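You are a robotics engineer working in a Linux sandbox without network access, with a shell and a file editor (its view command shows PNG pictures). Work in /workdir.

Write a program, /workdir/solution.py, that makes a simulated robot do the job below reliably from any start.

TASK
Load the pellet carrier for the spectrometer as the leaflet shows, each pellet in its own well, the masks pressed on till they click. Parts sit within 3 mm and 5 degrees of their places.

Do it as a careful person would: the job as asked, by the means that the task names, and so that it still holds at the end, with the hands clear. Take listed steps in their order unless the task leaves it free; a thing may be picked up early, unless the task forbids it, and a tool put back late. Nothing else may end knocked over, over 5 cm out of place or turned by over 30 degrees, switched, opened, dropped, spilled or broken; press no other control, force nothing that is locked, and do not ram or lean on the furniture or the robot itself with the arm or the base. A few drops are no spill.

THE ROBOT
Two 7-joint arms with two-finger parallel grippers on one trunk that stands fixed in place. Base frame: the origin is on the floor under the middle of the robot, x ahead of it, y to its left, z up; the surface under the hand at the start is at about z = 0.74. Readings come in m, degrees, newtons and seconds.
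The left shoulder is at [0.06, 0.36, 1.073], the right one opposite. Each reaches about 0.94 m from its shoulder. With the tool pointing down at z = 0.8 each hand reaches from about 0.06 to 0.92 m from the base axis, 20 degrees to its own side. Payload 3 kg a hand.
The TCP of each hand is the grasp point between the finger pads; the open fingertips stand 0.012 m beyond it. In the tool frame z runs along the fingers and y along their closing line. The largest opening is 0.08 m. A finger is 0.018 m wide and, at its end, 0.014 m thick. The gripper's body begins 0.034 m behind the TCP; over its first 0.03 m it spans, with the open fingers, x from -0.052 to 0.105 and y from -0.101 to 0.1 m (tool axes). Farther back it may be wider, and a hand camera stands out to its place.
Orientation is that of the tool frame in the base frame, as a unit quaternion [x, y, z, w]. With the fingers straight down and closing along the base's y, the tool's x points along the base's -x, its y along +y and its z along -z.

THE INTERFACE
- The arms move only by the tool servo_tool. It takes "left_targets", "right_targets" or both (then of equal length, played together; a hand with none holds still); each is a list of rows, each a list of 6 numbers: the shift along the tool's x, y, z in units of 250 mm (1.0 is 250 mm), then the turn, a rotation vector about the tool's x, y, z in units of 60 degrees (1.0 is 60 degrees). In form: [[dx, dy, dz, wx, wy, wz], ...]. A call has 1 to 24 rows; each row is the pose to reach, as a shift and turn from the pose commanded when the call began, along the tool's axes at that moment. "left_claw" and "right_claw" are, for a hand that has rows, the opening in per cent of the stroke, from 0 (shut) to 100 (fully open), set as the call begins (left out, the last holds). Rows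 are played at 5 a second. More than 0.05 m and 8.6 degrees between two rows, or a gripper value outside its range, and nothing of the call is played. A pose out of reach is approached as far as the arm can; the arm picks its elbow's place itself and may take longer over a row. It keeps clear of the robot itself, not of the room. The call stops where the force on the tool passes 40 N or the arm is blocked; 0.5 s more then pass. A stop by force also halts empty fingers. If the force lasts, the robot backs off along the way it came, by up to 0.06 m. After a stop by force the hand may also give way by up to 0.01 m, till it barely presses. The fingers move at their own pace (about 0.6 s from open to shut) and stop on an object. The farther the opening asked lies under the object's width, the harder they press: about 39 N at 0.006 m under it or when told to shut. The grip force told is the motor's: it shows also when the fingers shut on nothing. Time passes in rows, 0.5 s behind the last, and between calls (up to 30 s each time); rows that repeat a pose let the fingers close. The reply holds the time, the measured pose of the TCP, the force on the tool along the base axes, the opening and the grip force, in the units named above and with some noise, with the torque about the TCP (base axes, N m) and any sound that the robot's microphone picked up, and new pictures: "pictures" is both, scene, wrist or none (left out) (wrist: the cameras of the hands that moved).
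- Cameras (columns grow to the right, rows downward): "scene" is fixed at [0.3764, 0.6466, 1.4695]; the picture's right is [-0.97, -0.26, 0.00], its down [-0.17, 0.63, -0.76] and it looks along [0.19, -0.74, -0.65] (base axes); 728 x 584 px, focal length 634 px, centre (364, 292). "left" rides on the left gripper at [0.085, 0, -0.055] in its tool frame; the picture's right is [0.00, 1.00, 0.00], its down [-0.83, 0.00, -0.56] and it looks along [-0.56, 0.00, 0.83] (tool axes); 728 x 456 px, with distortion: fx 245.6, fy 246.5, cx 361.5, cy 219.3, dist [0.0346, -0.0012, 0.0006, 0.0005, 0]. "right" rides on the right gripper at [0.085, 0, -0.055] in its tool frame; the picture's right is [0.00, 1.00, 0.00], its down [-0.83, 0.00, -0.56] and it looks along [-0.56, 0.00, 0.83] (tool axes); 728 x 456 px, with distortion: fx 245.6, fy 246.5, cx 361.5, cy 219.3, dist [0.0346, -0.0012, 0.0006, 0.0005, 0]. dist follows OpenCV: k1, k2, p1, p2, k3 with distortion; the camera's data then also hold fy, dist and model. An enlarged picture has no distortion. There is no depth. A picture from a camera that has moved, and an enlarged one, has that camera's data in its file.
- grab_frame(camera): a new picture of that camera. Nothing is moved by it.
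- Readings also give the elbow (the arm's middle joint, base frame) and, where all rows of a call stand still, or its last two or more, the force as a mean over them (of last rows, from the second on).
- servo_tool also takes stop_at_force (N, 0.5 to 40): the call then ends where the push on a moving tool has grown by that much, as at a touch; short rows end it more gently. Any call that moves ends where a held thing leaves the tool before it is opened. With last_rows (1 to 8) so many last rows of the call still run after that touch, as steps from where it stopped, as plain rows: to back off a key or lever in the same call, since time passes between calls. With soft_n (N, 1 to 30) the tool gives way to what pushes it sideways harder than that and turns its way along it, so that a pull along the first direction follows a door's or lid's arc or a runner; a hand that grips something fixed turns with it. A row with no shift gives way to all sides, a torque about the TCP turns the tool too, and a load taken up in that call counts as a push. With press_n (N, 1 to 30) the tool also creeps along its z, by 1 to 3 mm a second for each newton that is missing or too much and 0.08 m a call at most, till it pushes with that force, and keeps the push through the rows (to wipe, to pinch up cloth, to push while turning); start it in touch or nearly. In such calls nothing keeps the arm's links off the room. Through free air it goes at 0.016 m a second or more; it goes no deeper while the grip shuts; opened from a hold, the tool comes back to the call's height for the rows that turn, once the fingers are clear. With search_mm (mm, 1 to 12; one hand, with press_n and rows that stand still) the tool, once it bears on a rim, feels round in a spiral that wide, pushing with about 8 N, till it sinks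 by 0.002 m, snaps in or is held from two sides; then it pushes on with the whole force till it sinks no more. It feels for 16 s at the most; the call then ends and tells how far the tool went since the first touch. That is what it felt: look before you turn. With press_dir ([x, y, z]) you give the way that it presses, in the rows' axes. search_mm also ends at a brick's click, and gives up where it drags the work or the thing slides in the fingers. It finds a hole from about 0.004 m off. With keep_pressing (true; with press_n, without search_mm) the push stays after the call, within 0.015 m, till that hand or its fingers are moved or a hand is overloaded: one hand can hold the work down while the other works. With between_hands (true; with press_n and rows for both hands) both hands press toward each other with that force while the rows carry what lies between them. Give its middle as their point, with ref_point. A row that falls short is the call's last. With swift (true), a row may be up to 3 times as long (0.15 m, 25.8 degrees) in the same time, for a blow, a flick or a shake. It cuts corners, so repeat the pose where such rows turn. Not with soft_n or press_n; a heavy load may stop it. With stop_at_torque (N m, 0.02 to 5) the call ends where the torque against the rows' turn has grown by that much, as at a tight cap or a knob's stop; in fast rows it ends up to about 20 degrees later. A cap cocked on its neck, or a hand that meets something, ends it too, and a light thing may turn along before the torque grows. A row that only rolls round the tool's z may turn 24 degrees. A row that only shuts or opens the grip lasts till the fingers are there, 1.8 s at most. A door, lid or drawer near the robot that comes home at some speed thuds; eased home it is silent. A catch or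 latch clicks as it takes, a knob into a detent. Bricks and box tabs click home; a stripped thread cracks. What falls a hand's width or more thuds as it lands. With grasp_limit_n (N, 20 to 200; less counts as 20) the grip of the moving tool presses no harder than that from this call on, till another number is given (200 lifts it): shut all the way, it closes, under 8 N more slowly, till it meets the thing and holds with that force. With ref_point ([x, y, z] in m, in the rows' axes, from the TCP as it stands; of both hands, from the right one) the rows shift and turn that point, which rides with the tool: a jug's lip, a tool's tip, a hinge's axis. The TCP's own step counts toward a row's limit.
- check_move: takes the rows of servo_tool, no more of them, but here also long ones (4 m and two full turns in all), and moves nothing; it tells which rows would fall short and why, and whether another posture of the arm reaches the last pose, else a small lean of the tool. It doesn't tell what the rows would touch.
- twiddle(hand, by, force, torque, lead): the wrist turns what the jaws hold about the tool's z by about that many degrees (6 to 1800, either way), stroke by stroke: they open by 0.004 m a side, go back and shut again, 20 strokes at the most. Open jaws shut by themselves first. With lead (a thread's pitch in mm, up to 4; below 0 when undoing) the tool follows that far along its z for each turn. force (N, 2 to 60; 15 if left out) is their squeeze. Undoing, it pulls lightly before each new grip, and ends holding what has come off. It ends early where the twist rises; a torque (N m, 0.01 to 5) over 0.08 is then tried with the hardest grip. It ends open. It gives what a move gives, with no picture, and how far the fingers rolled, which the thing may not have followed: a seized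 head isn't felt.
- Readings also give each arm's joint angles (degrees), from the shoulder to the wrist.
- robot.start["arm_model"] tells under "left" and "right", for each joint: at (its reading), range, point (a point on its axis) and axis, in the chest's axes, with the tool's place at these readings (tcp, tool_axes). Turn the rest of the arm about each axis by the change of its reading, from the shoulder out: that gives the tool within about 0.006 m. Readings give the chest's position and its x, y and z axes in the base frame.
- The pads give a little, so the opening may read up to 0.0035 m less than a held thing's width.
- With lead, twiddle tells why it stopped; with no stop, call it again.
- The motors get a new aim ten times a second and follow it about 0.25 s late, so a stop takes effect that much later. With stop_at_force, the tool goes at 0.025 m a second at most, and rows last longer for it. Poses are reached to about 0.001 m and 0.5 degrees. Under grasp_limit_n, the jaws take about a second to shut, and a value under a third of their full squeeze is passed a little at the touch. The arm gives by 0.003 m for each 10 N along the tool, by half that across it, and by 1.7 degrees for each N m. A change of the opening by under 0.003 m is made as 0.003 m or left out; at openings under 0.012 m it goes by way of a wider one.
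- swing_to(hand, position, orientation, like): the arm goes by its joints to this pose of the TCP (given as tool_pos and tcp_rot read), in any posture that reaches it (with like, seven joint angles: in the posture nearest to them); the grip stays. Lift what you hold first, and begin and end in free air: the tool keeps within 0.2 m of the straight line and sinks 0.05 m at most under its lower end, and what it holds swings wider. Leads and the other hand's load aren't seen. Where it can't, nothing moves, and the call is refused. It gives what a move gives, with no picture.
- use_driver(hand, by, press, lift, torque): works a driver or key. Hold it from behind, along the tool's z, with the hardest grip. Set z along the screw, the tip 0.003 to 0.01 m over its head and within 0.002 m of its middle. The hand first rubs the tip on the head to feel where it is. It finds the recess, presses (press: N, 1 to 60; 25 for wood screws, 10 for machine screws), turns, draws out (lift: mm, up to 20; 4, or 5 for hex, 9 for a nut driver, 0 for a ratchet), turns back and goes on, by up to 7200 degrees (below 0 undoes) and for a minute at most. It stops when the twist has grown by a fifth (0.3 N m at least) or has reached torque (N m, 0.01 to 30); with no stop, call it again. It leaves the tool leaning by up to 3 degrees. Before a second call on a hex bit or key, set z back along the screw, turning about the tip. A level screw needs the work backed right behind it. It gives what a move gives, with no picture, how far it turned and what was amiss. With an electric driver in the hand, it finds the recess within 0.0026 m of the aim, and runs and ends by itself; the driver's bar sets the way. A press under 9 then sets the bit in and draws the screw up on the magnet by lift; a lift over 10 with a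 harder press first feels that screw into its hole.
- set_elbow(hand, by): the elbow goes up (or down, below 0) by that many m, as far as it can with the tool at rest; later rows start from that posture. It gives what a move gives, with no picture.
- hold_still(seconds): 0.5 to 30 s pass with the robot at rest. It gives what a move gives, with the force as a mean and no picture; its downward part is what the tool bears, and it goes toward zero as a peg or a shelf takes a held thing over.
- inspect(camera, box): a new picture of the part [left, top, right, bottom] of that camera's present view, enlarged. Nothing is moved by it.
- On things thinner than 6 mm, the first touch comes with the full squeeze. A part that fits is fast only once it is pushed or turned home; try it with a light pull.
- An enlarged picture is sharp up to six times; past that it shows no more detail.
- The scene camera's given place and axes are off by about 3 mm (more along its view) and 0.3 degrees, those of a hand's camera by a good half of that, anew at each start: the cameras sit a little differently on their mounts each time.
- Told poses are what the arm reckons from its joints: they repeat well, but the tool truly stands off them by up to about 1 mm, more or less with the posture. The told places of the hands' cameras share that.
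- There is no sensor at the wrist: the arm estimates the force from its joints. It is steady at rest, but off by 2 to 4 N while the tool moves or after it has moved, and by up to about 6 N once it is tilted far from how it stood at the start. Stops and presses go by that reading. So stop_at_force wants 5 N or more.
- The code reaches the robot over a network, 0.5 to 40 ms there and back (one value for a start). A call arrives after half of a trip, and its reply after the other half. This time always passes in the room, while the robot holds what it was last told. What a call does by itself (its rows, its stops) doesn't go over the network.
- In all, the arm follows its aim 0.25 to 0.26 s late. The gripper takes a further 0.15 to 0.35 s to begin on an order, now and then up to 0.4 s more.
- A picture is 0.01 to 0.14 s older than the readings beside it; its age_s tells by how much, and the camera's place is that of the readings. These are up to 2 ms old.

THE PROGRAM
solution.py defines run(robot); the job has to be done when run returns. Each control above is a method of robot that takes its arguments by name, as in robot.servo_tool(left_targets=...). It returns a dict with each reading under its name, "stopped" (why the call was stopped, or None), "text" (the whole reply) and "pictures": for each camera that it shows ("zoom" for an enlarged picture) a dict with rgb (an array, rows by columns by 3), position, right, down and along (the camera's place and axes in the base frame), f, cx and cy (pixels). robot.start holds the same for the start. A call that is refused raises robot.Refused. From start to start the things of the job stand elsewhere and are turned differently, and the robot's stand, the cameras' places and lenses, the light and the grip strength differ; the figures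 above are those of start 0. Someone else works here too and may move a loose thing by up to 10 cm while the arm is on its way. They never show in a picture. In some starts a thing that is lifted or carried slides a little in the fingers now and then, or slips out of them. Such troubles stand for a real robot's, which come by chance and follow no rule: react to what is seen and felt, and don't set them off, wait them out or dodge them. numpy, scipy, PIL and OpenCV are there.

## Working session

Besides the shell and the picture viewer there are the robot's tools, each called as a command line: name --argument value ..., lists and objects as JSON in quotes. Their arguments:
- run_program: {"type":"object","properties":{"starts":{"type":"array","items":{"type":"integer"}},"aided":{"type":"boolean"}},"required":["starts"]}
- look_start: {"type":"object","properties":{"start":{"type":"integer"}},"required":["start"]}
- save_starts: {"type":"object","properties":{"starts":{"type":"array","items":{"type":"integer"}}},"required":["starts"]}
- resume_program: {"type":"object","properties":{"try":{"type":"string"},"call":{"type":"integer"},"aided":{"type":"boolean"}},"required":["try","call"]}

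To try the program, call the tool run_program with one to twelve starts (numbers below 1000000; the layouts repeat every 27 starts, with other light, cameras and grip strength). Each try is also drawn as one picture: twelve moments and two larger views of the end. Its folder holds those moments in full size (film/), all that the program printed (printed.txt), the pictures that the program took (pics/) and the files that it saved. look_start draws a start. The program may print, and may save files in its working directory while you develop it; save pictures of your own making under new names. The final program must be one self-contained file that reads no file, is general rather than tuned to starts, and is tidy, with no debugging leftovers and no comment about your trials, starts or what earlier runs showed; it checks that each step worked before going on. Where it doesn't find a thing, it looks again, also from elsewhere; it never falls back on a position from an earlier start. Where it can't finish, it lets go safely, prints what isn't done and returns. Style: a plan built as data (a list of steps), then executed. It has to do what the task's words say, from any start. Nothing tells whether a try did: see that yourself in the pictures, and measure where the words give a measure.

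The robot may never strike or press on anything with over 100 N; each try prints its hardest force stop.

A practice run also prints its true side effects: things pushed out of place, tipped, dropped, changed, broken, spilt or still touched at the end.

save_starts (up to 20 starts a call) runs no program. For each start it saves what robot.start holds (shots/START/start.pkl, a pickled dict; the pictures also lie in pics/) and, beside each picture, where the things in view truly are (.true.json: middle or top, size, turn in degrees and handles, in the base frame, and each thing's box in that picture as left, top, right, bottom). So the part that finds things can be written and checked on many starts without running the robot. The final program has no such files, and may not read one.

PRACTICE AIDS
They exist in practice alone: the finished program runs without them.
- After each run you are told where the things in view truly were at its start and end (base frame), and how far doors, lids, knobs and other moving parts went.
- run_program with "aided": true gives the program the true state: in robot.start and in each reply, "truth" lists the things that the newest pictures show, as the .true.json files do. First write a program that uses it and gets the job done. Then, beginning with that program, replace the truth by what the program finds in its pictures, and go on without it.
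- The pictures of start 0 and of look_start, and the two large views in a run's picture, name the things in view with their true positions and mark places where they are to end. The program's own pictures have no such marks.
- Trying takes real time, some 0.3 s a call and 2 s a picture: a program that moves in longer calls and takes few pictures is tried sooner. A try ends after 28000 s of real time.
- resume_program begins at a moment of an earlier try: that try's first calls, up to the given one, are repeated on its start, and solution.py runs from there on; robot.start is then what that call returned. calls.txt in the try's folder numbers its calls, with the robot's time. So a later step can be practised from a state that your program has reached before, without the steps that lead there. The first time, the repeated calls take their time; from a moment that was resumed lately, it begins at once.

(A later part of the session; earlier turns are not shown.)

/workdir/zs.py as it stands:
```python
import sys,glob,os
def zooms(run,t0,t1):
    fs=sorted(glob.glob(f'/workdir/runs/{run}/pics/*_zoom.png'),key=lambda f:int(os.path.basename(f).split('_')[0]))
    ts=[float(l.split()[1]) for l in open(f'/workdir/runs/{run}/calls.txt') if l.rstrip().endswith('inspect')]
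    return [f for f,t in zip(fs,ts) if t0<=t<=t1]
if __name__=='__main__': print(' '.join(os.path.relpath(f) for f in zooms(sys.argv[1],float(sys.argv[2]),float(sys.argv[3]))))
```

run_program --starts '[225,226,227,228,229,230,231,232,233]'

```text
start 225: the program ran to its end; ended at 738 s after 480 calls; force stops 0; side effects: none; picture: runs/031_start225/film.png
truly, at the start (base frame, m): pellet carrier middle [0.593, -0.096, 0.757], turned -90.0 degrees; steel holder middle [0.496, 0.149, 0.755], turned 99.0 degrees; spacer ring middle [0.866, 0.161, 0.749], turned 127.0 degrees; iron ore pellet middle [0.747, -0.393, 0.747], turned -133.0 degrees; steel holder middle [0.583, 0.159, 0.755], turned -131.0 degrees; spacer ring middle [0.549, 0.239, 0.749], turned 152.0 degrees; limestone pellet middle [0.44, -0.163, 0.747], turned -114.0 degrees; steel holder middle [0.389, -0.001, 0.755], turned 0.0 degrees; spacer ring middle [0.747, 0.089, 0.749], turned -170.0 degrees; bauxite pellet middle [0.716, 0.163, 0.747], turned 146.0 degrees; steel holder middle [0.697, 0.267, 0.755], turned 161.0 degrees; spacer ring middle [0.892, 0.242, 0.749], turned -33.0 degrees; manganese ore pellet middle [0.714, -0.113, 0.747], turned -108.0 degrees; steel holder middle [0.489, -0.085, 0.755], turned -129.0 degrees; spacer ring middle [0.705, -0.193, 0.749], turned -103.0 degrees; copper ore pellet middle [0.774, -0.004, 0.747], turned 66.0 degrees
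truly, at the end (base frame, m): pellet carrier middle [0.593, -0.096, 0.757], turned -90.0 degrees; steel holder middle [0.596, -0.105, 0.764], turned 45.0 degrees; spacer ring middle [0.597, -0.173, 0.762], turned 141.0 degrees; iron ore pellet middle [0.598, 0.031, 0.778], turned -135.0 degrees; steel holder middle [0.597, -0.038, 0.764], turned 179.0 degrees; spacer ring middle [0.598, 0.032, 0.762], turned 173.0 degrees; limestone pellet middle [0.597, -0.038, 0.778], turned -64.0 degrees; steel holder middle [0.597, -0.173, 0.764], turned -53.0 degrees; spacer ring middle [0.597, -0.038, 0.762], turned -143.0 degrees; bauxite pellet middle [0.596, -0.105, 0.778], turned 168.0 degrees; steel holder middle [0.598, 0.032, 0.764], turned 166.0 degrees; spacer ring middle [0.597, -0.241, 0.762], turned -109.0 degrees; manganese ore pellet middle [0.597, -0.173, 0.778], turned -122.0 degrees; steel holder middle [0.597, -0.241, 0.764], turned -166.0 degrees; spacer ring middle [0.596, -0.105, 0.762], turned -112.0 degrees; copper ore pellet middle [0.596, -0.241, 0.778], turned 35.0 degrees
The carrier is loaded.

start 226: the program ran to its end; ended at 968 s after 609 calls; force stops 0; side effects: none; picture: runs/031_start226/film.png
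truly, at the start (base frame, m): pellet carrier middle [0.593, 0.004, 0.757], turned -90.0 degrees; steel holder middle [0.389, 0.197, 0.755], turned -175.0 degrees; spacer ring middle [0.589, 0.29, 0.749], turned 38.0 degrees; iron ore pellet middle [0.426, -0.023, 0.747], turned 170.0 degrees; steel holder middle [0.525, 0.369, 0.755], turned 75.0 degrees; spacer ring middle [0.891, 0.276, 0.749], turned 148.0 degrees; limestone pellet middle [0.768, -0.194, 0.747], turned 67.0 degrees; steel holder middle [0.713, 0.304, 0.755], turned 159.0 degrees; spacer ring middle [0.469, 0.092, 0.749], turned 71.0 degrees; bauxite pellet middle [0.704, 0.225, 0.747], turned -179.0 degrees; steel holder middle [0.391, 0.063, 0.755], turned 107.0 degrees; spacer ring middle [0.703, -0.164, 0.749], turned -169.0 degrees; manganese ore pellet middle [0.447, -0.172, 0.747], turned 106.0 degrees; steel holder middle [0.724, 0.124, 0.755], turned -141.0 degrees; spacer ring middle [0.722, 0.012, 0.749], turned -109.0 degrees; copper ore pellet middle [0.698, -0.266, 0.747], turned -135.0 degrees
truly, at the end (base frame, m): pellet carrier middle [0.593, 0.004, 0.757], turned -90.0 degrees; steel holder middle [0.597, -0.006, 0.764], turned -154.0 degrees; spacer ring middle [0.597, 0.131, 0.762], turned 50.0 degrees; iron ore pellet middle [0.597, 0.131, 0.778], turned 122.0 degrees; steel holder middle [0.597, 0.131, 0.764], turned 78.0 degrees; spacer ring middle [0.598, -0.141, 0.762], turned 149.0 degrees; limestone pellet middle [0.597, 0.064, 0.778], turned 92.0 degrees; steel holder middle [0.598, 0.063, 0.764], turned 171.0 degrees; spacer ring middle [0.597, 0.064, 0.762], turned 111.0 degrees; bauxite pellet middle [0.597, -0.005, 0.778], turned -132.0 degrees; steel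 holder middle [0.597, -0.141, 0.764], turned 143.0 degrees; spacer ring middle [0.598, -0.074, 0.762], turned 168.0 degrees; manganese ore pellet middle [0.597, -0.073, 0.778], turned 155.0 degrees; steel holder middle [0.597, -0.073, 0.764], turned -123.0 degrees; spacer ring middle [0.597, -0.006, 0.762], turned -77.0 degrees; copper ore pellet middle [0.597, -0.142, 0.778], turned -149.0 degrees
holder in well 3: the holder has slipped out of the fingers
orange pellet in well 3: the pellet has slipped out of the fingers
The carrier is loaded.

start 227: the program ran to its end; ended at 1165 s after 743 calls; force stops 0; side effects: none; picture: runs/031_start227/film.png
truly, at the start (base frame, m): pellet carrier middle [0.643, 0.054, 0.757], turned -90.0 degrees; steel holder middle [0.519, 0.23, 0.755], turned -150.0 degrees; spacer ring middle [0.436, 0.292, 0.749], turned -168.0 degrees; iron ore pellet middle [0.838, -0.229, 0.747], turned 35.0 degrees; steel holder middle [0.62, 0.391, 0.755], turned 171.0 degrees; spacer ring middle [0.841, 0.292, 0.749], turned -94.0 degrees; limestone pellet middle [0.814, 0.049, 0.747], turned 132.0 degrees; steel holder middle [0.741, 0.244, 0.755], turned 5.0 degrees; spacer ring middle [0.93, 0.299, 0.749], turned -113.0 degrees; bauxite pellet middle [0.525, 0.106, 0.747], turned 51.0 degrees; steel holder middle [0.707, 0.373, 0.755], turned 127.0 degrees; spacer ring middle [0.938, 0.398, 0.749], turned 52.0 degrees; manganese ore pellet middle [0.74, -0.003, 0.747], turned -91.0 degrees; steel holder middle [0.73, 0.092, 0.755], turned -85.0 degrees; spacer ring middle [0.815, 0.196, 0.749], turned 81.0 degrees; copper ore pellet middle [0.808, -0.108, 0.747], turned 72.0 degrees
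truly, at the end (base frame, m): pellet carrier middle [0.643, 0.054, 0.757], turned -90.0 degrees; steel holder middle [0.648, -0.022, 0.764], turned -133.0 degrees; spacer ring middle [0.647, 0.114, 0.762], turned -150.0 degrees; iron ore pellet middle [0.646, 0.182, 0.778], turned 85.0 degrees; steel holder middle [0.646, 0.182, 0.764], turned 160.0 degrees; spacer ring middle [0.647, 0.182, 0.762], turned -73.0 degrees; limestone pellet middle [0.647, 0.114, 0.778], turned 160.0 degrees; steel holder middle [0.647, 0.045, 0.764], turned 20.0 degrees; spacer ring middle [0.648, -0.022, 0.762], turned -108.0 degrees; bauxite pellet middle [0.647, 0.045, 0.778], turned 75.0 degrees; steel holder middle [0.647, 0.114, 0.764], turned 131.0 degrees; spacer ring middle [0.648, -0.091, 0.762], turned 50.0 degrees; manganese ore pellet middle [0.648, -0.022, 0.778], turned -62.0 degrees; steel holder middle [0.648, -0.091, 0.764], turned -159.0 degrees; spacer ring middle [0.646, 0.045, 0.762], turned 109.0 degrees; copper ore pellet middle [0.648, -0.091, 0.778], turned 58.0 degrees
holder in well 1: the holder is not where it was
holder in well 5: the holder has slipped out of the fingers
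spacer in well 1: the spacer has slipped out of the fingers
spacer in well 1: the spacer has slipped out of the fingers
mask in well 4: the mask has slipped out of the fingers
The carrier is loaded.

start 228: the program ran to its end; ended at 798 s after 511 calls; force stops 0; side effects: none; picture: runs/031_start228/film.png
truly, at the start (base frame, m): pellet carrier middle [0.593, -0.046, 0.757], turned -90.0 degrees; steel holder middle [0.698, 0.133, 0.755], turned 82.0 degrees; spacer ring middle [0.567, 0.333, 0.749], turned -77.0 degrees; iron ore pellet middle [0.736, -0.238, 0.747], turned 58.0 degrees; steel holder middle [0.46, 0.026, 0.755], turned -72.0 degrees; spacer ring middle [0.755, 0.262, 0.749], turned 67.0 degrees; limestone pellet middle [0.744, -0.354, 0.747], turned 157.0 degrees; steel holder middle [0.843, 0.312, 0.755], turned -137.0 degrees; spacer ring middle [0.783, 0.167, 0.749], turned -166.0 degrees; bauxite pellet middle [0.788, -0.081, 0.747], turned -179.0 degrees; steel holder middle [0.836, 0.234, 0.755], turned 87.0 degrees; spacer ring middle [0.708, 0.013, 0.749], turned -39.0 degrees; manganese ore pellet middle [0.67, -0.322, 0.747], turned -169.0 degrees; steel holder middle [0.466, 0.119, 0.755], turned 31.0 degrees; spacer ring middle [0.785, 0.012, 0.749], turned -3.0 degrees; copper ore pellet middle [0.619, 0.216, 0.747], turned 53.0 degrees
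truly, at the end (base frame, m): pellet carrier middle [0.593, -0.046, 0.757], turned -90.0 degrees; steel holder middle [0.596, 0.013, 0.764], turned 107.0 degrees; spacer ring middle [0.597, 0.081, 0.762], turned -79.0 degrees; iron ore pellet middle [0.597, 0.08, 0.778], turned 43.0 degrees; steel holder middle [0.598, -0.055, 0.764], turned -27.0 degrees; spacer ring middle [0.596, 0.013, 0.762], turned 71.0 degrees; limestone pellet middle [0.596, 0.013, 0.778], turned 162.0 degrees; steel holder middle [0.596, -0.191, 0.764], turned -130.0 degrees; spacer ring middle [0.597, -0.055, 0.762], turned -176.0 degrees; bauxite pellet middle [0.598, -0.055, 0.778], turned -115.0 degrees; steel holder middle [0.597, 0.081, 0.764], turned 101.0 degrees; spacer ring middle [0.596, -0.123, 0.762], turned -6.0 degrees; manganese ore pellet middle [0.597, -0.124, 0.778], turned -177.0 degrees; steel holder middle [0.597, -0.123, 0.764], turned -23.0 degrees; spacer ring middle [0.597, -0.191, 0.762], turned 2.0 degrees; copper ore pellet middle [0.596, -0.191, 0.778], turned 56.0 degrees
holder in well 1: the holder is not where it was
The carrier is loaded.

start 229: the program ran to its end; ended at 732 s after 490 calls; force stops 0; side effects: none; picture: runs/031_start229/film.png
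truly, at the start (base frame, m): pellet carrier middle [0.607, 0.026, 0.757], turned -90.0 degrees; steel holder middle [0.429, 0.119, 0.755], turned -123.0 degrees; spacer ring middle [0.785, 0.355, 0.749], turned -15.0 degrees; iron ore pellet middle [0.797, -0.138, 0.747], turned -14.0 degrees; steel holder middle [0.467, 0.261, 0.755], turned -25.0 degrees; spacer ring middle [0.865, 0.261, 0.749], turned -53.0 degrees; limestone pellet middle [0.656, -0.214, 0.747], turned -110.0 degrees; steel holder middle [0.485, -0.092, 0.755], turned -15.0 degrees; spacer ring middle [0.439, 0.34, 0.749], turned -65.0 degrees; bauxite pellet middle [0.764, -0.041, 0.747], turned 158.0 degrees; steel holder middle [0.704, 0.349, 0.755], turned 72.0 degrees; spacer ring middle [0.712, 0.047, 0.749], turned 66.0 degrees; manganese ore pellet middle [0.695, -0.115, 0.747], turned -110.0 degrees; steel holder middle [0.722, 0.249, 0.755], turned 47.0 degrees; spacer ring middle [0.711, 0.162, 0.749], turned -175.0 degrees; copper ore pellet middle [0.795, 0.171, 0.747], turned -68.0 degrees
truly, at the end (base frame, m): pellet carrier middle [0.607, 0.026, 0.757], turned -90.0 degrees; steel holder middle [0.611, -0.052, 0.764], turned -86.0 degrees; spacer ring middle [0.612, 0.151, 0.762], turned -20.0 degrees; iron ore pellet middle [0.612, 0.152, 0.778], turned 54.0 degrees; steel holder middle [0.612, 0.152, 0.764], turned -87.0 degrees; spacer ring middle [0.61, -0.121, 0.762], turned -42.0 degrees; limestone pellet middle [0.611, 0.084, 0.778], turned -91.0 degrees; steel holder middle [0.61, -0.12, 0.764], turned 25.0 degrees; spacer ring middle [0.612, 0.085, 0.762], turned -55.0 degrees; bauxite pellet middle [0.611, 0.016, 0.778], turned 127.0 degrees; steel holder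 middle [0.612, 0.084, 0.764], turned 74.0 degrees; spacer ring middle [0.611, -0.052, 0.762], turned 96.0 degrees; manganese ore pellet middle [0.61, -0.052, 0.778], turned -167.0 degrees; steel holder middle [0.61, 0.016, 0.764], turned 50.0 degrees; spacer ring middle [0.611, 0.016, 0.762], turned -154.0 degrees; copper ore pellet middle [0.611, -0.12, 0.778], turned -120.0 degrees
white pellet in well 2: the pellet has slid too far in the fingers
The carrier is loaded.

start 230: the program ran to its end; ended at 703 s after 466 calls; force stops 0; side effects: none; picture: runs/031_start230/film.png
truly, at the start (base frame, m): pellet carrier middle [0.588, 0.012, 0.757], turned -89.0 degrees; steel holder middle [0.789, 0.403, 0.755], turned -137.0 degrees; spacer ring middle [0.887, 0.261, 0.749], turned 138.0 degrees; iron ore pellet middle [0.757, -0.187, 0.747], turned 151.0 degrees; steel holder middle [0.471, 0.323, 0.755], turned 44.0 degrees; spacer ring middle [0.808, 0.313, 0.749], turned -34.0 degrees; limestone pellet middle [0.446, 0.012, 0.747], turned 56.0 degrees; steel holder middle [0.713, 0.094, 0.755], turned -9.0 degrees; spacer ring middle [0.793, 0.157, 0.749], turned -80.0 degrees; bauxite pellet middle [0.643, -0.248, 0.747], turned -142.0 degrees; steel holder middle [0.698, 0.337, 0.755], turned 23.0 degrees; spacer ring middle [0.67, 0.252, 0.749], turned 44.0 degrees; manganese ore pellet middle [0.688, -0.081, 0.747], turned 167.0 degrees; steel holder middle [0.722, 0.019, 0.755], turned -160.0 degrees; spacer ring middle [0.434, -0.199, 0.749], turned 87.0 degrees; copper ore pellet middle [0.698, 0.174, 0.747], turned 37.0 degrees
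truly, at the end (base frame, m): pellet carrier middle [0.588, 0.012, 0.757], turned -89.0 degrees; steel holder middle [0.59, 0.139, 0.764], turned -135.0 degrees; spacer ring middle [0.595, -0.134, 0.762], turned 140.0 degrees; iron ore pellet middle [0.59, 0.139, 0.778], turned 133.0 degrees; steel holder middle [0.592, 0.002, 0.764], turned 55.0 degrees; spacer ring middle [0.59, 0.139, 0.762], turned -24.0 degrees; limestone pellet middle [0.592, 0.071, 0.778], turned 9.0 degrees; steel holder middle [0.594, -0.066, 0.764], turned 9.0 degrees; spacer ring middle [0.592, 0.002, 0.762], turned -129.0 degrees; bauxite pellet middle [0.592, 0.002, 0.778], turned -146.0 degrees; steel holder middle [0.592, 0.071, 0.764], turned 21.0 degrees; spacer ring middle [0.592, 0.07, 0.762], turned 50.0 degrees; manganese ore pellet middle [0.594, -0.066, 0.778], turned 139.0 degrees; steel holder middle [0.595, -0.134, 0.764], turned 176.0 degrees; spacer ring middle [0.594, -0.066, 0.762], turned 149.0 degrees; copper ore pellet middle [0.595, -0.134, 0.778], turned 50.0 degrees
The carrier is loaded.

start 231: the program ran to its end; ended at 772 s after 499 calls; force stops 0; side effects: none; picture: runs/031_start231/film.png
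truly, at the start (base frame, m): pellet carrier middle [0.586, -0.066, 0.757], turned -92.0 degrees; steel holder middle [0.392, 0.172, 0.755], turned 107.0 degrees; spacer ring middle [0.496, 0.244, 0.749], turned -37.0 degrees; iron ore pellet middle [0.642, -0.344, 0.747], turned 23.0 degrees; steel holder middle [0.582, 0.214, 0.755], turned -175.0 degrees; spacer ring middle [0.72, 0.045, 0.749], turned 170.0 degrees; limestone pellet middle [0.438, -0.055, 0.747], turned 1.0 degrees; steel holder middle [0.469, 0.026, 0.755], turned 146.0 degrees; spacer ring middle [0.878, 0.261, 0.749], turned 152.0 degrees; bauxite pellet middle [0.687, -0.136, 0.747], turned 0.0 degrees; steel holder middle [0.73, 0.301, 0.755], turned 148.0 degrees; spacer ring middle [0.754, -0.096, 0.749], turned 5.0 degrees; manganese ore pellet middle [0.841, -0.349, 0.747], turned -117.0 degrees; steel holder middle [0.761, 0.144, 0.755], turned -150.0 degrees; spacer ring middle [0.764, 0.226, 0.749], turned -77.0 degrees; copper ore pellet middle [0.773, -0.21, 0.747], turned 155.0 degrees
truly, at the end (base frame, m): pellet carrier middle [0.586, -0.066, 0.757], turned -92.0 degrees; steel holder middle [0.59, -0.075, 0.764], turned 139.0 degrees; spacer ring middle [0.595, 0.062, 0.762], turned -19.0 degrees; iron ore pellet middle [0.595, 0.061, 0.778], turned 24.0 degrees; steel holder middle [0.592, -0.007, 0.764], turned -156.0 degrees; spacer ring middle [0.591, -0.075, 0.762], turned 142.0 degrees; limestone pellet middle [0.591, -0.007, 0.778], turned 52.0 degrees; steel holder middle [0.586, -0.211, 0.764], turned 96.0 degrees; spacer ring middle [0.585, -0.211, 0.762], turned 149.0 degrees; bauxite pellet middle [0.591, -0.076, 0.778], turned -16.0 degrees; steel holder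 middle [0.595, 0.061, 0.764], turned 156.0 degrees; spacer ring middle [0.589, -0.143, 0.762], turned -22.0 degrees; manganese ore pellet middle [0.588, -0.143, 0.778], turned -114.0 degrees; steel holder middle [0.588, -0.144, 0.764], turned -111.0 degrees; spacer ring middle [0.591, -0.007, 0.762], turned -63.0 degrees; copper ore pellet middle [0.586, -0.211, 0.778], turned 95.0 degrees
spacer in well 5: the spacer is not where it was
The carrier is loaded.

start 232: the program ran to its end; ended at 874 s after 558 calls; force stops 0; side effects: none; picture: runs/031_start232/film.png
truly, at the start (base frame, m): pellet carrier middle [0.593, 0.054, 0.757], turned -90.0 degrees; steel holder middle [0.764, 0.284, 0.755], turned 120.0 degrees; spacer ring middle [0.372, 0.14, 0.749], turned -89.0 degrees; iron ore pellet middle [0.783, -0.026, 0.747], turned -107.0 degrees; steel holder middle [0.883, 0.374, 0.755], turned -180.0 degrees; spacer ring middle [0.679, 0.156, 0.749], turned 60.0 degrees; limestone pellet middle [0.379, -0.002, 0.747], turned 126.0 degrees; steel holder middle [0.633, 0.305, 0.755], turned -142.0 degrees; spacer ring middle [0.429, 0.22, 0.749], turned 28.0 degrees; bauxite pellet middle [0.72, -0.141, 0.747], turned -115.0 degrees; steel holder middle [0.349, 0.273, 0.755], turned 28.0 degrees; spacer ring middle [0.684, 0.044, 0.749], turned 90.0 degrees; manganese ore pellet middle [0.688, -0.04, 0.747], turned -90.0 degrees; steel holder middle [0.768, 0.177, 0.755], turned -119.0 degrees; spacer ring middle [0.49, 0.086, 0.749], turned -141.0 degrees; copper ore pellet middle [0.632, -0.27, 0.747], turned 65.0 degrees
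truly, at the end (base frame, m): pellet carrier middle [0.593, 0.054, 0.757], turned -90.0 degrees; steel holder middle [0.596, 0.044, 0.764], turned 112.0 degrees; iron ore pellet middle [0.597, 0.182, 0.778], turned -135.0 degrees; steel holder middle [0.596, -0.091, 0.764], turned -171.0 degrees; spacer ring middle [0.596, 0.044, 0.762], turned 125.0 degrees; limestone pellet middle [0.598, 0.113, 0.778], turned -176.0 degrees; steel holder middle [0.598, 0.114, 0.764], turned -131.0 degrees; spacer ring middle [0.597, 0.182, 0.762], turned 44.0 degrees; bauxite pellet middle [0.597, 0.044, 0.778], turned -167.0 degrees; spacer ring middle [0.596, -0.09, 0.762], turned 34.0 degrees; manganese ore pellet middle [0.596, -0.024, 0.778], turned -42.0 degrees; steel holder middle [0.597, -0.023, 0.764], turned -80.0 degrees; spacer ring middle [0.596, -0.024, 0.762], turned 173.0 degrees; copper ore pellet middle [0.596, -0.09, 0.778], turned 54.0 degrees; mask middle [0.596, 0.044, 0.779], turned -86.0 degrees; mask middle [0.598, 0.114, 0.779], turned -145.0 degrees
orange pellet in well 3: the pellet has slid too far in the fingers
mask in well 2: the mask has slipped out of the fingers
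The carrier is loaded.

start 233: the program ran to its end; ended at 756 s after 488 calls; force stops 0; side effects: none; picture: runs/031_start233/film.png
truly, at the start (base frame, m): pellet carrier middle [0.654, -0.107, 0.757], turned -91.0 degrees; steel holder middle [0.51, -0.062, 0.755], turned 37.0 degrees; spacer ring middle [0.867, 0.153, 0.749], turned 158.0 degrees; iron ore pellet middle [0.714, -0.417, 0.747], turned -146.0 degrees; steel holder middle [0.756, 0.067, 0.755], turned -142.0 degrees; spacer ring middle [0.724, 0.225, 0.749], turned -29.0 degrees; limestone pellet middle [0.802, -0.329, 0.747], turned 160.0 degrees; steel holder middle [0.422, 0.073, 0.755], turned -108.0 degrees; spacer ring middle [0.743, 0.153, 0.749], turned -46.0 degrees; bauxite pellet middle [0.751, -0.157, 0.747], turned 159.0 degrees; steel holder middle [0.46, 0.202, 0.755], turned 141.0 degrees; spacer ring middle [0.819, -0.013, 0.749], turned 56.0 degrees; manganese ore pellet middle [0.715, -0.335, 0.747], turned -27.0 degrees; steel holder middle [0.751, -0.055, 0.755], turned -179.0 degrees; spacer ring middle [0.803, 0.258, 0.749], turned 148.0 degrees; copper ore pellet middle [0.557, -0.143, 0.747], turned 20.0 degrees
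truly, at the end (base frame, m): pellet carrier middle [0.654, -0.107, 0.757], turned -91.0 degrees; steel holder middle [0.656, -0.252, 0.764], turned -173.0 degrees; spacer ring middle [0.657, -0.184, 0.762], turned 94.0 degrees; iron ore pellet middle [0.659, 0.02, 0.778], turned -147.0 degrees; steel holder middle [0.658, -0.116, 0.764], turned -116.0 degrees; spacer ring middle [0.658, -0.048, 0.762], turned -23.0 degrees; limestone pellet middle [0.658, -0.048, 0.778], turned 151.0 degrees; steel holder middle [0.658, -0.047, 0.764], turned -67.0 degrees; spacer ring middle [0.658, -0.116, 0.762], turned -25.0 degrees; bauxite pellet middle [0.658, -0.117, 0.778], turned 117.0 degrees; steel holder middle [0.659, 0.019, 0.764], turned 92.0 degrees; spacer ring middle [0.656, -0.252, 0.762], turned -149.0 degrees; manganese ore pellet middle [0.657, -0.185, 0.778], turned -35.0 degrees; steel holder middle [0.657, -0.184, 0.764], turned 141.0 degrees; spacer ring middle [0.659, 0.019, 0.762], turned 161.0 degrees; copper ore pellet middle [0.656, -0.252, 0.778], turned 171.0 degrees
The carrier is loaded.
```

```bash
cd /workdir
python sheet.py 031_
```

```text
031_start225 ['z33/l0.3', 'z32/l0.9', 'z33/l0.5', 'z33/l0.5', 'z33/l0.4']
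031_start226 ['z28/l0.4', 'z31/l0.4', 'z28/l0.5', 'z28/l0.5', 'z28/l0.8']
031_start227 ['z30/l0.8', 'z30/l0.3', 'z30/l0.4', 'z29/l0.5', 'z29/l0.2']
031_start228 ['z27/l0.6', 'z27/l0.3', 'z29/l0.2', 'z29/l0.1', 'z29/l0.5']
031_start229 ['z32/l0.4', 'z32/l0.5', 'z27/l0.2', 'z27/l0.0', 'z27/l0.1']
031_start230 ['z32/l1.2', 'z32/l0.4', 'z32/l0.5', 'z32/l0.3', 'z32/l0.5']
031_start231 ['z31/l0.4', 'z31/l0.3', 'z31/l0.2', 'z31/l0.3', 'z31/l0.6']
031_start232 ['z28/l0.1', 'z30/l0.1', 'z28/l0.4', 'z31/l0.4', 'z30/l0.4']
031_start233 ['z29/l0.1', 'z31/l0.3', 'z31/l0.4', 'z31/l0.1', 'z31/l0.6']
```

View /workdir/pics/m1.png

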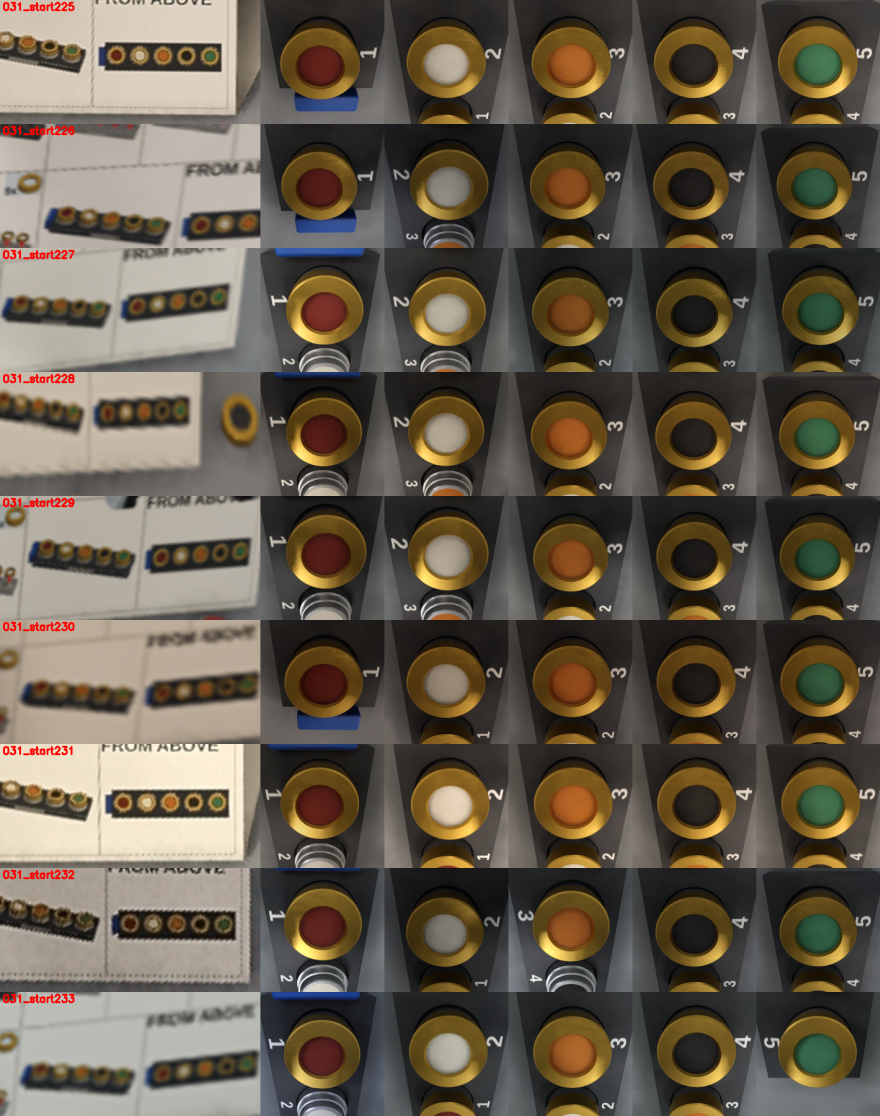

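run_program --starts '[234,235,236,237,238,239,240,241,242]'

```text
start 234: the program ran to its end; ended at 896 s after 588 calls; force stops 0; side effects: none; picture: runs/032_start234/film.png
truly, at the start (base frame, m): pellet carrier middle [0.591, -0.017, 0.757], turned -90.0 degrees; steel holder middle [0.418, 0.091, 0.755], turned 27.0 degrees; spacer ring middle [0.775, 0.33, 0.749], turned 143.0 degrees; iron ore pellet middle [0.785, -0.152, 0.747], turned -79.0 degrees; steel holder middle [0.478, 0.176, 0.755], turned 150.0 degrees; spacer ring middle [0.781, 0.039, 0.749], turned -33.0 degrees; limestone pellet middle [0.711, -0.128, 0.747], turned 99.0 degrees; steel holder middle [0.65, 0.363, 0.755], turned -112.0 degrees; spacer ring middle [0.893, 0.304, 0.749], turned 78.0 degrees; bauxite pellet middle [0.763, 0.118, 0.747], turned -97.0 degrees; steel holder middle [0.567, 0.384, 0.755], turned -3.0 degrees; spacer ring middle [0.696, 0.026, 0.749], turned -133.0 degrees; manganese ore pellet middle [0.625, 0.21, 0.747], turned 180.0 degrees; steel holder middle [0.694, 0.2, 0.755], turned -77.0 degrees; spacer ring middle [0.562, 0.309, 0.749], turned 25.0 degrees; copper ore pellet middle [0.483, -0.098, 0.747], turned 174.0 degrees
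truly, at the end (base frame, m): pellet carrier middle [0.591, -0.017, 0.757], turned -90.0 degrees; steel holder middle [0.595, -0.095, 0.764], turned 59.0 degrees; spacer ring middle [0.594, 0.11, 0.762], turned 158.0 degrees; iron ore pellet middle [0.594, 0.109, 0.778], turned -30.0 degrees; steel holder middle [0.595, -0.162, 0.764], turned 93.0 degrees; spacer ring middle [0.595, -0.162, 0.762], turned -5.0 degrees; limestone pellet middle [0.594, 0.041, 0.778], turned 74.0 degrees; steel holder middle [0.594, 0.041, 0.764], turned -108.0 degrees; spacer ring middle [0.595, -0.095, 0.762], turned 91.0 degrees; bauxite pellet middle [0.595, -0.027, 0.778], turned -52.0 degrees; steel holder middle [0.594, 0.11, 0.764], turned -1.0 degrees; spacer ring middle [0.595, -0.027, 0.762], turned -100.0 degrees; manganese ore pellet middle [0.596, -0.095, 0.778], turned -160.0 degrees; steel holder middle [0.595, -0.027, 0.764], turned -38.0 degrees; spacer ring middle [0.594, 0.041, 0.762], turned 39.0 degrees; copper ore pellet middle [0.595, -0.163, 0.778], turned 148.0 degrees
holder in well 2: the holder has slipped out of the fingers
holder in well 2: the holder has slipped out of the fingers
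spacer in well 1: the spacer has slipped out of the fingers
The carrier is loaded.

start 235: the program ran to its end; ended at 838 s after 534 calls; force stops 0; side effects: none; picture: runs/032_start235/film.png
truly, at the start (base frame, m): pellet carrier middle [0.656, -0.101, 0.757], turned -90.0 degrees; steel holder middle [0.521, -0.192, 0.755], turned -75.0 degrees; spacer ring middle [0.781, 0.079, 0.749], turned -178.0 degrees; iron ore pellet middle [0.794, -0.376, 0.747], turned -18.0 degrees; steel holder middle [0.552, 0.116, 0.755], turned 159.0 degrees; spacer ring middle [0.595, 0.197, 0.749], turned 78.0 degrees; limestone pellet middle [0.616, -0.358, 0.747], turned -33.0 degrees; steel holder middle [0.662, 0.14, 0.755], turned 91.0 degrees; spacer ring middle [0.835, -0.199, 0.749], turned -100.0 degrees; bauxite pellet middle [0.833, -0.267, 0.747], turned 110.0 degrees; steel holder middle [0.835, 0.204, 0.755], turned -132.0 degrees; spacer ring middle [0.846, 0.105, 0.749], turned 172.0 degrees; manganese ore pellet middle [0.802, -0.461, 0.747], turned 12.0 degrees; steel holder middle [0.821, -0.021, 0.755], turned -175.0 degrees; spacer ring middle [0.543, -0.073, 0.749], turned 14.0 degrees; copper ore pellet middle [0.78, -0.138, 0.747], turned -98.0 degrees
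truly, at the end (base frame, m): pellet carrier middle [0.656, -0.101, 0.757], turned -90.0 degrees; steel holder middle [0.661, -0.111, 0.764], turned -90.0 degrees; spacer ring middle [0.66, -0.041, 0.762], turned -150.0 degrees; iron ore pellet middle [0.659, 0.028, 0.778], turned -42.0 degrees; steel holder middle [0.659, 0.027, 0.764], turned 121.0 degrees; spacer ring middle [0.659, 0.027, 0.762], turned 100.0 degrees; limestone pellet middle [0.661, -0.041, 0.778], turned -27.0 degrees; steel holder middle [0.66, -0.041, 0.764], turned 115.0 degrees; spacer ring middle [0.663, -0.246, 0.762], turned 63.0 degrees; bauxite pellet middle [0.661, -0.111, 0.778], turned 59.0 degrees; steel holder middle [0.66, -0.177, 0.764], turned -176.0 degrees; spacer ring middle [0.66, -0.177, 0.762], turned 158.0 degrees; manganese ore pellet middle [0.661, -0.178, 0.778], turned 27.0 degrees; steel holder middle [0.662, -0.246, 0.764], turned -44.0 degrees; spacer ring middle [0.661, -0.11, 0.762], turned 52.0 degrees; copper ore pellet middle [0.663, -0.245, 0.778], turned 70.0 degrees
holder in well 2: the holder is not where it was
The carrier is loaded.

start 236: the program ran to its end; ended at 807 s after 511 calls; force stops 0; side effects: none; picture: runs/032_start236/film.png
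truly, at the start (base frame, m): pellet carrier middle [0.593, -0.146, 0.757], turned -90.0 degrees; steel holder middle [0.382, 0.015, 0.755], turned -50.0 degrees; spacer ring middle [0.721, 0.243, 0.749], turned -77.0 degrees; iron ore pellet middle [0.719, -0.26, 0.747], turned 36.0 degrees; steel holder middle [0.677, 0.139, 0.755], turned -68.0 degrees; spacer ring middle [0.688, -0.177, 0.749], turned -61.0 degrees; limestone pellet middle [0.692, -0.442, 0.747], turned 164.0 degrees; steel holder middle [0.775, -0.011, 0.755], turned -43.0 degrees; spacer ring middle [0.685, -0.063, 0.749], turned -121.0 degrees; bauxite pellet middle [0.761, -0.145, 0.747], turned -89.0 degrees; steel holder middle [0.585, 0.215, 0.755], turned -175.0 degrees; spacer ring middle [0.527, 0.068, 0.749], turned 89.0 degrees; manganese ore pellet middle [0.867, -0.448, 0.747], turned 18.0 degrees; steel holder middle [0.603, 0.073, 0.755], turned 2.0 degrees; spacer ring middle [0.795, 0.171, 0.749], turned -154.0 degrees; copper ore pellet middle [0.426, -0.169, 0.747], turned 116.0 degrees
truly, at the end (base frame, m): pellet carrier middle [0.593, -0.146, 0.757], turned -90.0 degrees; steel holder middle [0.597, -0.223, 0.764], turned -104.0 degrees; spacer ring middle [0.596, -0.019, 0.762], turned -63.0 degrees; iron ore pellet middle [0.596, -0.019, 0.778], turned 22.0 degrees; steel holder middle [0.596, -0.086, 0.764], turned -43.0 degrees; spacer ring middle [0.598, -0.29, 0.762], turned 88.0 degrees; limestone pellet middle [0.597, -0.086, 0.778], turned 176.0 degrees; steel holder middle [0.598, -0.29, 0.764], turned 135.0 degrees; spacer ring middle [0.597, -0.224, 0.762], turned -161.0 degrees; bauxite pellet middle [0.596, -0.155, 0.778], turned -120.0 degrees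; steel holder middle [0.596, -0.019, 0.764], turned 142.0 degrees; spacer ring middle [0.596, -0.155, 0.762], turned 42.0 degrees; manganese ore pellet middle [0.597, -0.224, 0.778], turned 20.0 degrees; steel holder middle [0.596, -0.155, 0.764], turned 24.0 degrees; spacer ring middle [0.596, -0.086, 0.762], turned -134.0 degrees; copper ore pellet middle [0.598, -0.29, 0.778], turned -87.0 degrees
mask in well 3: the mask is not where it was
The carrier is loaded.

start 237: the program ran to its end; ended at 853 s after 507 calls; force stops 0; side effects: none; picture: runs/032_start237/film.png
truly, at the start (base frame, m): pellet carrier middle [0.47, -0.132, 0.757], turned 120.0 degrees; steel holder middle [0.569, 0.1, 0.755], turned -80.0 degrees; spacer ring middle [0.77, 0.129, 0.749], turned -137.0 degrees; iron ore pellet middle [0.788, -0.223, 0.747], turned -100.0 degrees; steel holder middle [0.82, 0.249, 0.755], turned -117.0 degrees; spacer ring middle [0.884, 0.161, 0.749], turned -112.0 degrees; limestone pellet middle [0.767, -0.287, 0.747], turned -15.0 degrees; steel holder middle [0.407, 0.198, 0.755], turned 94.0 degrees; spacer ring middle [0.439, 0.111, 0.749], turned -142.0 degrees; bauxite pellet middle [0.752, -0.048, 0.747], turned 165.0 degrees; steel holder middle [0.485, 0.261, 0.755], turned 20.0 degrees; spacer ring middle [0.668, 0.165, 0.749], turned -151.0 degrees; manganese ore pellet middle [0.702, -0.25, 0.747], turned -73.0 degrees; steel holder middle [0.611, 0.256, 0.755], turned -87.0 degrees; spacer ring middle [0.767, 0.056, 0.749], turned 94.0 degrees; copper ore pellet middle [0.678, -0.096, 0.747], turned -145.0 degrees
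truly, at the end (base frame, m): pellet carrier middle [0.47, -0.132, 0.757], turned 120.0 degrees; steel holder middle [0.53, -0.244, 0.764], turned 151.0 degrees; spacer ring middle [0.495, -0.185, 0.762], turned 117.0 degrees; iron ore pellet middle [0.53, -0.243, 0.778], turned 176.0 degrees; steel holder middle [0.495, -0.185, 0.764], turned 97.0 degrees; spacer ring middle [0.393, -0.01, 0.762], turned 111.0 degrees; limestone pellet middle [0.495, -0.186, 0.778], turned 155.0 degrees; steel holder middle [0.427, -0.068, 0.764], turned -36.0 degrees; spacer ring middle [0.427, -0.067, 0.762], turned 27.0 degrees; bauxite pellet middle [0.461, -0.127, 0.778], turned -5.0 degrees; steel holder middle [0.393, -0.01, 0.764], turned -122.0 degrees; spacer ring middle [0.462, -0.126, 0.762], turned 81.0 degrees; manganese ore pellet middle [0.427, -0.068, 0.778], turned 123.0 degrees; steel holder middle [0.461, -0.126, 0.764], turned 139.0 degrees; spacer ring middle [0.53, -0.244, 0.762], turned -17.0 degrees; copper ore pellet middle [0.394, -0.01, 0.778], turned 106.0 degrees
spacer in well 4: the spacer is not where it was
The carrier is loaded.

start 238: the program ran to its end; ended at 1026 s after 595 calls; force stops 0; side effects: none; picture: runs/032_start238/film.png
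truly, at the start (base frame, m): pellet carrier middle [0.598, 0.06, 0.757], turned -88.0 degrees; steel holder middle [0.398, 0.253, 0.755], turned -51.0 degrees; spacer ring middle [0.822, 0.319, 0.749], turned -75.0 degrees; iron ore pellet middle [0.648, -0.224, 0.747], turned -6.0 degrees; steel holder middle [0.938, 0.332, 0.755], turned 109.0 degrees; spacer ring middle [0.789, 0.24, 0.749], turned -173.0 degrees; limestone pellet middle [0.415, -0.165, 0.747], turned 22.0 degrees; steel holder middle [0.694, 0.305, 0.755], turned -92.0 degrees; spacer ring middle [0.51, 0.064, 0.749], turned -176.0 degrees; bauxite pellet middle [0.854, 0.237, 0.747], turned -146.0 degrees; steel holder middle [0.371, 0.085, 0.755], turned -26.0 degrees; spacer ring middle [0.737, 0.058, 0.749], turned -180.0 degrees; manganese ore pellet middle [0.747, -0.006, 0.747], turned 143.0 degrees; steel holder middle [0.726, 0.163, 0.755], turned -90.0 degrees; spacer ring middle [0.479, -0.004, 0.749], turned 25.0 degrees; copper ore pellet middle [0.502, -0.151, 0.747], turned -110.0 degrees
truly, at the end (base frame, m): pellet carrier middle [0.598, 0.06, 0.757], turned -88.0 degrees; steel holder middle [0.602, 0.051, 0.764], turned -119.0 degrees; spacer ring middle [0.598, 0.186, 0.762], turned -75.0 degrees; iron ore pellet middle [0.599, 0.186, 0.778], turned -22.0 degrees; steel holder middle [0.606, -0.085, 0.764], turned 106.0 degrees; spacer ring middle [0.6, 0.12, 0.762], turned -132.0 degrees; limestone pellet middle [0.601, 0.12, 0.778], turned 74.0 degrees; steel holder middle [0.598, 0.186, 0.764], turned -90.0 degrees; spacer ring middle [0.607, -0.085, 0.762], turned 136.0 degrees; bauxite pellet middle [0.602, 0.052, 0.778], turned -142.0 degrees; steel holder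 middle [0.603, -0.017, 0.764], turned 22.0 degrees; spacer ring middle [0.602, 0.052, 0.762], turned -159.0 degrees; manganese ore pellet middle [0.603, -0.018, 0.778], turned 177.0 degrees; steel holder middle [0.601, 0.119, 0.764], turned -71.0 degrees; spacer ring middle [0.603, -0.017, 0.762], turned 72.0 degrees; copper ore pellet middle [0.607, -0.085, 0.778], turned -55.0 degrees
holder in well 1: the holder has slipped out of the fingers
The carrier is loaded.

start 239: the program ran to its end; ended at 744 s after 481 calls; force stops 0; side effects: none; picture: runs/032_start239/film.png
truly, at the start (base frame, m): pellet carrier middle [0.526, 0.034, 0.757], turned -88.0 degrees; steel holder middle [0.71, 0.304, 0.755], turned -64.0 degrees; spacer ring middle [0.798, 0.124, 0.749], turned 7.0 degrees; iron ore pellet middle [0.8, -0.091, 0.747], turned -119.0 degrees; steel holder middle [0.625, 0.229, 0.755], turned -58.0 degrees; spacer ring middle [0.846, 0.301, 0.749], turned 172.0 degrees; limestone pellet middle [0.462, -0.369, 0.747], turned 101.0 degrees; steel holder middle [0.917, 0.368, 0.755], turned -12.0 degrees; spacer ring middle [0.78, 0.262, 0.749], turned 4.0 degrees; bauxite pellet middle [0.732, -0.069, 0.747], turned -165.0 degrees; steel holder middle [0.672, 0.046, 0.755], turned -153.0 degrees; spacer ring middle [0.635, -0.068, 0.749], turned -143.0 degrees; manganese ore pellet middle [0.824, -0.163, 0.747], turned 53.0 degrees; steel holder middle [0.947, 0.277, 0.755], turned -152.0 degrees; spacer ring middle [0.83, 0.001, 0.749], turned -152.0 degrees; copper ore pellet middle [0.549, -0.236, 0.747], turned -131.0 degrees
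truly, at the end (base frame, m): pellet carrier middle [0.526, 0.034, 0.757], turned -88.0 degrees; steel holder middle [0.525, 0.161, 0.764], turned -51.0 degrees; spacer ring middle [0.53, 0.024, 0.762], turned 22.0 degrees; iron ore pellet middle [0.525, 0.161, 0.778], turned -131.0 degrees; steel holder middle [0.528, 0.094, 0.764], turned -38.0 degrees; spacer ring middle [0.529, 0.094, 0.762], turned -176.0 degrees; limestone pellet middle [0.528, 0.093, 0.778], turned 120.0 degrees; steel holder middle [0.534, -0.043, 0.764], turned -9.0 degrees; spacer ring middle [0.525, 0.161, 0.762], turned 10.0 degrees; bauxite pellet middle [0.531, 0.025, 0.778], turned 180.0 degrees; steel holder middle [0.53, 0.025, 0.764], turned -128.0 degrees; spacer ring middle [0.535, -0.043, 0.762], turned -99.0 degrees; manganese ore pellet middle [0.534, -0.043, 0.778], turned 7.0 degrees; steel holder middle [0.536, -0.111, 0.764], turned -140.0 degrees; spacer ring middle [0.535, -0.11, 0.762], turned -115.0 degrees; copper ore pellet middle [0.536, -0.111, 0.778], turned -82.0 degrees
The carrier is loaded.

start 240: the program ran to its end; ended at 902 s after 570 calls; force stops 0; side effects: none; picture: runs/032_start240/film.png
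truly, at the start (base frame, m): pellet carrier middle [0.593, -0.096, 0.757], turned -90.0 degrees; steel holder middle [0.401, 0.246, 0.755], turned -103.0 degrees; spacer ring middle [0.857, 0.159, 0.749], turned 61.0 degrees; iron ore pellet middle [0.779, -0.203, 0.747], turned -79.0 degrees; steel holder middle [0.516, 0.162, 0.755], turned 61.0 degrees; spacer ring middle [0.631, 0.135, 0.749], turned -52.0 degrees; limestone pellet middle [0.753, -0.092, 0.747], turned -7.0 degrees; steel holder middle [0.708, -0.194, 0.755], turned 18.0 degrees; spacer ring middle [0.694, 0.25, 0.749], turned 10.0 degrees; bauxite pellet middle [0.823, -0.457, 0.747], turned -154.0 degrees; steel holder middle [0.694, -0.004, 0.755], turned -28.0 degrees; spacer ring middle [0.78, -0.007, 0.749], turned -128.0 degrees; manganese ore pellet middle [0.47, -0.051, 0.747], turned -49.0 degrees; steel holder middle [0.886, 0.231, 0.755], turned -101.0 degrees; spacer ring middle [0.468, 0.033, 0.749], turned 35.0 degrees; copper ore pellet middle [0.686, -0.275, 0.747], turned 96.0 degrees
truly, at the end (base frame, m): pellet carrier middle [0.593, -0.096, 0.757], turned -90.0 degrees; steel holder middle [0.596, 0.031, 0.764], turned -160.0 degrees; spacer ring middle [0.598, -0.172, 0.762], turned 69.0 degrees; iron ore pellet middle [0.597, 0.031, 0.778], turned -137.0 degrees; steel holder middle [0.598, -0.036, 0.764], turned 4.0 degrees; spacer ring middle [0.598, -0.036, 0.762], turned -40.0 degrees; limestone pellet middle [0.598, -0.036, 0.778], turned -25.0 degrees; steel holder middle [0.598, -0.173, 0.764], turned -11.0 degrees; spacer ring middle [0.596, 0.031, 0.762], turned 24.0 degrees; bauxite pellet middle [0.598, -0.105, 0.778], turned -141.0 degrees; steel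 holder middle [0.597, -0.105, 0.764], turned -8.0 degrees; spacer ring middle [0.596, -0.242, 0.762], turned -159.0 degrees; manganese ore pellet middle [0.598, -0.173, 0.778], turned 1.0 degrees; steel holder middle [0.596, -0.241, 0.764], turned -135.0 degrees; spacer ring middle [0.598, -0.105, 0.762], turned -1.0 degrees; copper ore pellet middle [0.596, -0.241, 0.778], turned 74.0 degrees
holder in well 3: the holder is not where it was
holder in well 3: the holder has slipped out of the fingers
The carrier is loaded.

start 241: the program ran to its end; ended at 935 s after 582 calls; force stops 0; side effects: none; picture: runs/032_start241/film.png
truly, at the start (base frame, m): pellet carrier middle [0.593, -0.046, 0.757], turned -90.0 degrees; steel holder middle [0.461, -0.027, 0.755], turned -147.0 degrees; spacer ring middle [0.616, 0.214, 0.749], turned 115.0 degrees; iron ore pellet middle [0.572, -0.284, 0.747], turned 23.0 degrees; steel holder middle [0.418, 0.244, 0.755], turned -12.0 degrees; spacer ring middle [0.579, 0.348, 0.749], turned -148.0 degrees; limestone pellet middle [0.656, -0.311, 0.747], turned 84.0 degrees; steel holder middle [0.724, 0.204, 0.755], turned -176.0 degrees; spacer ring middle [0.731, 0.046, 0.749], turned 3.0 degrees; bauxite pellet middle [0.455, -0.097, 0.747], turned -1.0 degrees; steel holder middle [0.394, 0.069, 0.755], turned 88.0 degrees; spacer ring middle [0.486, 0.054, 0.749], turned 60.0 degrees; manganese ore pellet middle [0.691, -0.023, 0.747], turned -14.0 degrees; steel holder middle [0.922, 0.266, 0.755], turned 35.0 degrees; spacer ring middle [0.678, 0.127, 0.749], turned -85.0 degrees; copper ore pellet middle [0.546, 0.198, 0.747], turned 3.0 degrees
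truly, at the end (base frame, m): pellet carrier middle [0.591, -0.046, 0.757], turned -89.0 degrees; steel holder middle [0.596, -0.055, 0.764], turned -99.0 degrees; spacer ring middle [0.595, 0.013, 0.762], turned 155.0 degrees; iron ore pellet middle [0.594, 0.081, 0.778], turned 21.0 degrees; steel holder middle [0.594, 0.081, 0.764], turned -36.0 degrees; spacer ring middle [0.595, 0.081, 0.762], turned -139.0 degrees; limestone pellet middle [0.595, 0.013, 0.778], turned 75.0 degrees; steel holder middle [0.595, 0.013, 0.764], turned -167.0 degrees; spacer ring middle [0.598, -0.191, 0.762], turned 20.0 degrees; bauxite pellet middle [0.596, -0.056, 0.778], turned 43.0 degrees; steel holder middle [0.597, -0.123, 0.764], turned 41.0 degrees; spacer ring middle [0.597, -0.123, 0.762], turned 92.0 degrees; manganese ore pellet middle [0.597, -0.123, 0.778], turned -37.0 degrees; steel holder middle [0.598, -0.191, 0.764], turned 42.0 degrees; spacer ring middle [0.595, -0.056, 0.762], turned -49.0 degrees; copper ore pellet middle [0.597, -0.191, 0.778], turned 2.0 degrees
holder in well 1: the holder is not in the fingers as it was taken
holder in well 5: the holder is not where it was
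spacer in well 2: the spacer has slipped out of the fingers
The carrier is loaded.

start 242: the program ran to its end; ended at 735 s after 474 calls; force stops 0; side effects: none; picture: runs/032_start242/film.png
truly, at the start (base frame, m): pellet carrier middle [0.628, 0.063, 0.757], turned -91.0 degrees; steel holder middle [0.453, 0.356, 0.755], turned 118.0 degrees; spacer ring middle [0.824, 0.423, 0.749], turned -25.0 degrees; iron ore pellet middle [0.832, -0.035, 0.747], turned 143.0 degrees; steel holder middle [0.799, 0.342, 0.755], turned -60.0 degrees; spacer ring middle [0.674, 0.393, 0.749], turned 22.0 degrees; limestone pellet middle [0.785, -0.174, 0.747], turned 149.0 degrees; steel holder middle [0.663, 0.295, 0.755], turned 172.0 degrees; spacer ring middle [0.936, 0.344, 0.749], turned -54.0 degrees; bauxite pellet middle [0.738, 0.129, 0.747], turned 71.0 degrees; steel holder middle [0.453, 0.225, 0.755], turned 6.0 degrees; spacer ring middle [0.732, -0.007, 0.749], turned 101.0 degrees; manganese ore pellet middle [0.733, -0.073, 0.747], turned -97.0 degrees; steel holder middle [0.82, 0.192, 0.755], turned 59.0 degrees; spacer ring middle [0.487, 0.109, 0.749], turned 112.0 degrees; copper ore pellet middle [0.504, -0.001, 0.747], turned -8.0 degrees
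truly, at the end (base frame, m): pellet carrier middle [0.628, 0.063, 0.757], turned -91.0 degrees; steel holder middle [0.633, 0.19, 0.764], turned 124.0 degrees; spacer ring middle [0.633, 0.19, 0.762], turned -26.0 degrees; iron ore pellet middle [0.633, 0.19, 0.778], turned 176.0 degrees; steel holder middle [0.633, 0.122, 0.764], turned -50.0 degrees; spacer ring middle [0.633, 0.121, 0.762], turned 27.0 degrees; limestone pellet middle [0.633, 0.121, 0.778], turned 134.0 degrees; steel holder middle [0.632, 0.055, 0.764], turned -178.0 degrees; spacer ring middle [0.63, -0.082, 0.762], turned -47.0 degrees; bauxite pellet middle [0.632, 0.054, 0.778], turned 84.0 degrees; steel holder middle [0.632, -0.014, 0.764], turned 19.0 degrees; spacer ring middle [0.632, -0.014, 0.762], turned 68.0 degrees; manganese ore pellet middle [0.632, -0.014, 0.778], turned -125.0 degrees; steel holder middle [0.631, -0.082, 0.764], turned 56.0 degrees; spacer ring middle [0.633, 0.055, 0.762], turned 68.0 degrees; copper ore pellet middle [0.631, -0.082, 0.778], turned -43.0 degrees
The carrier is loaded.
```

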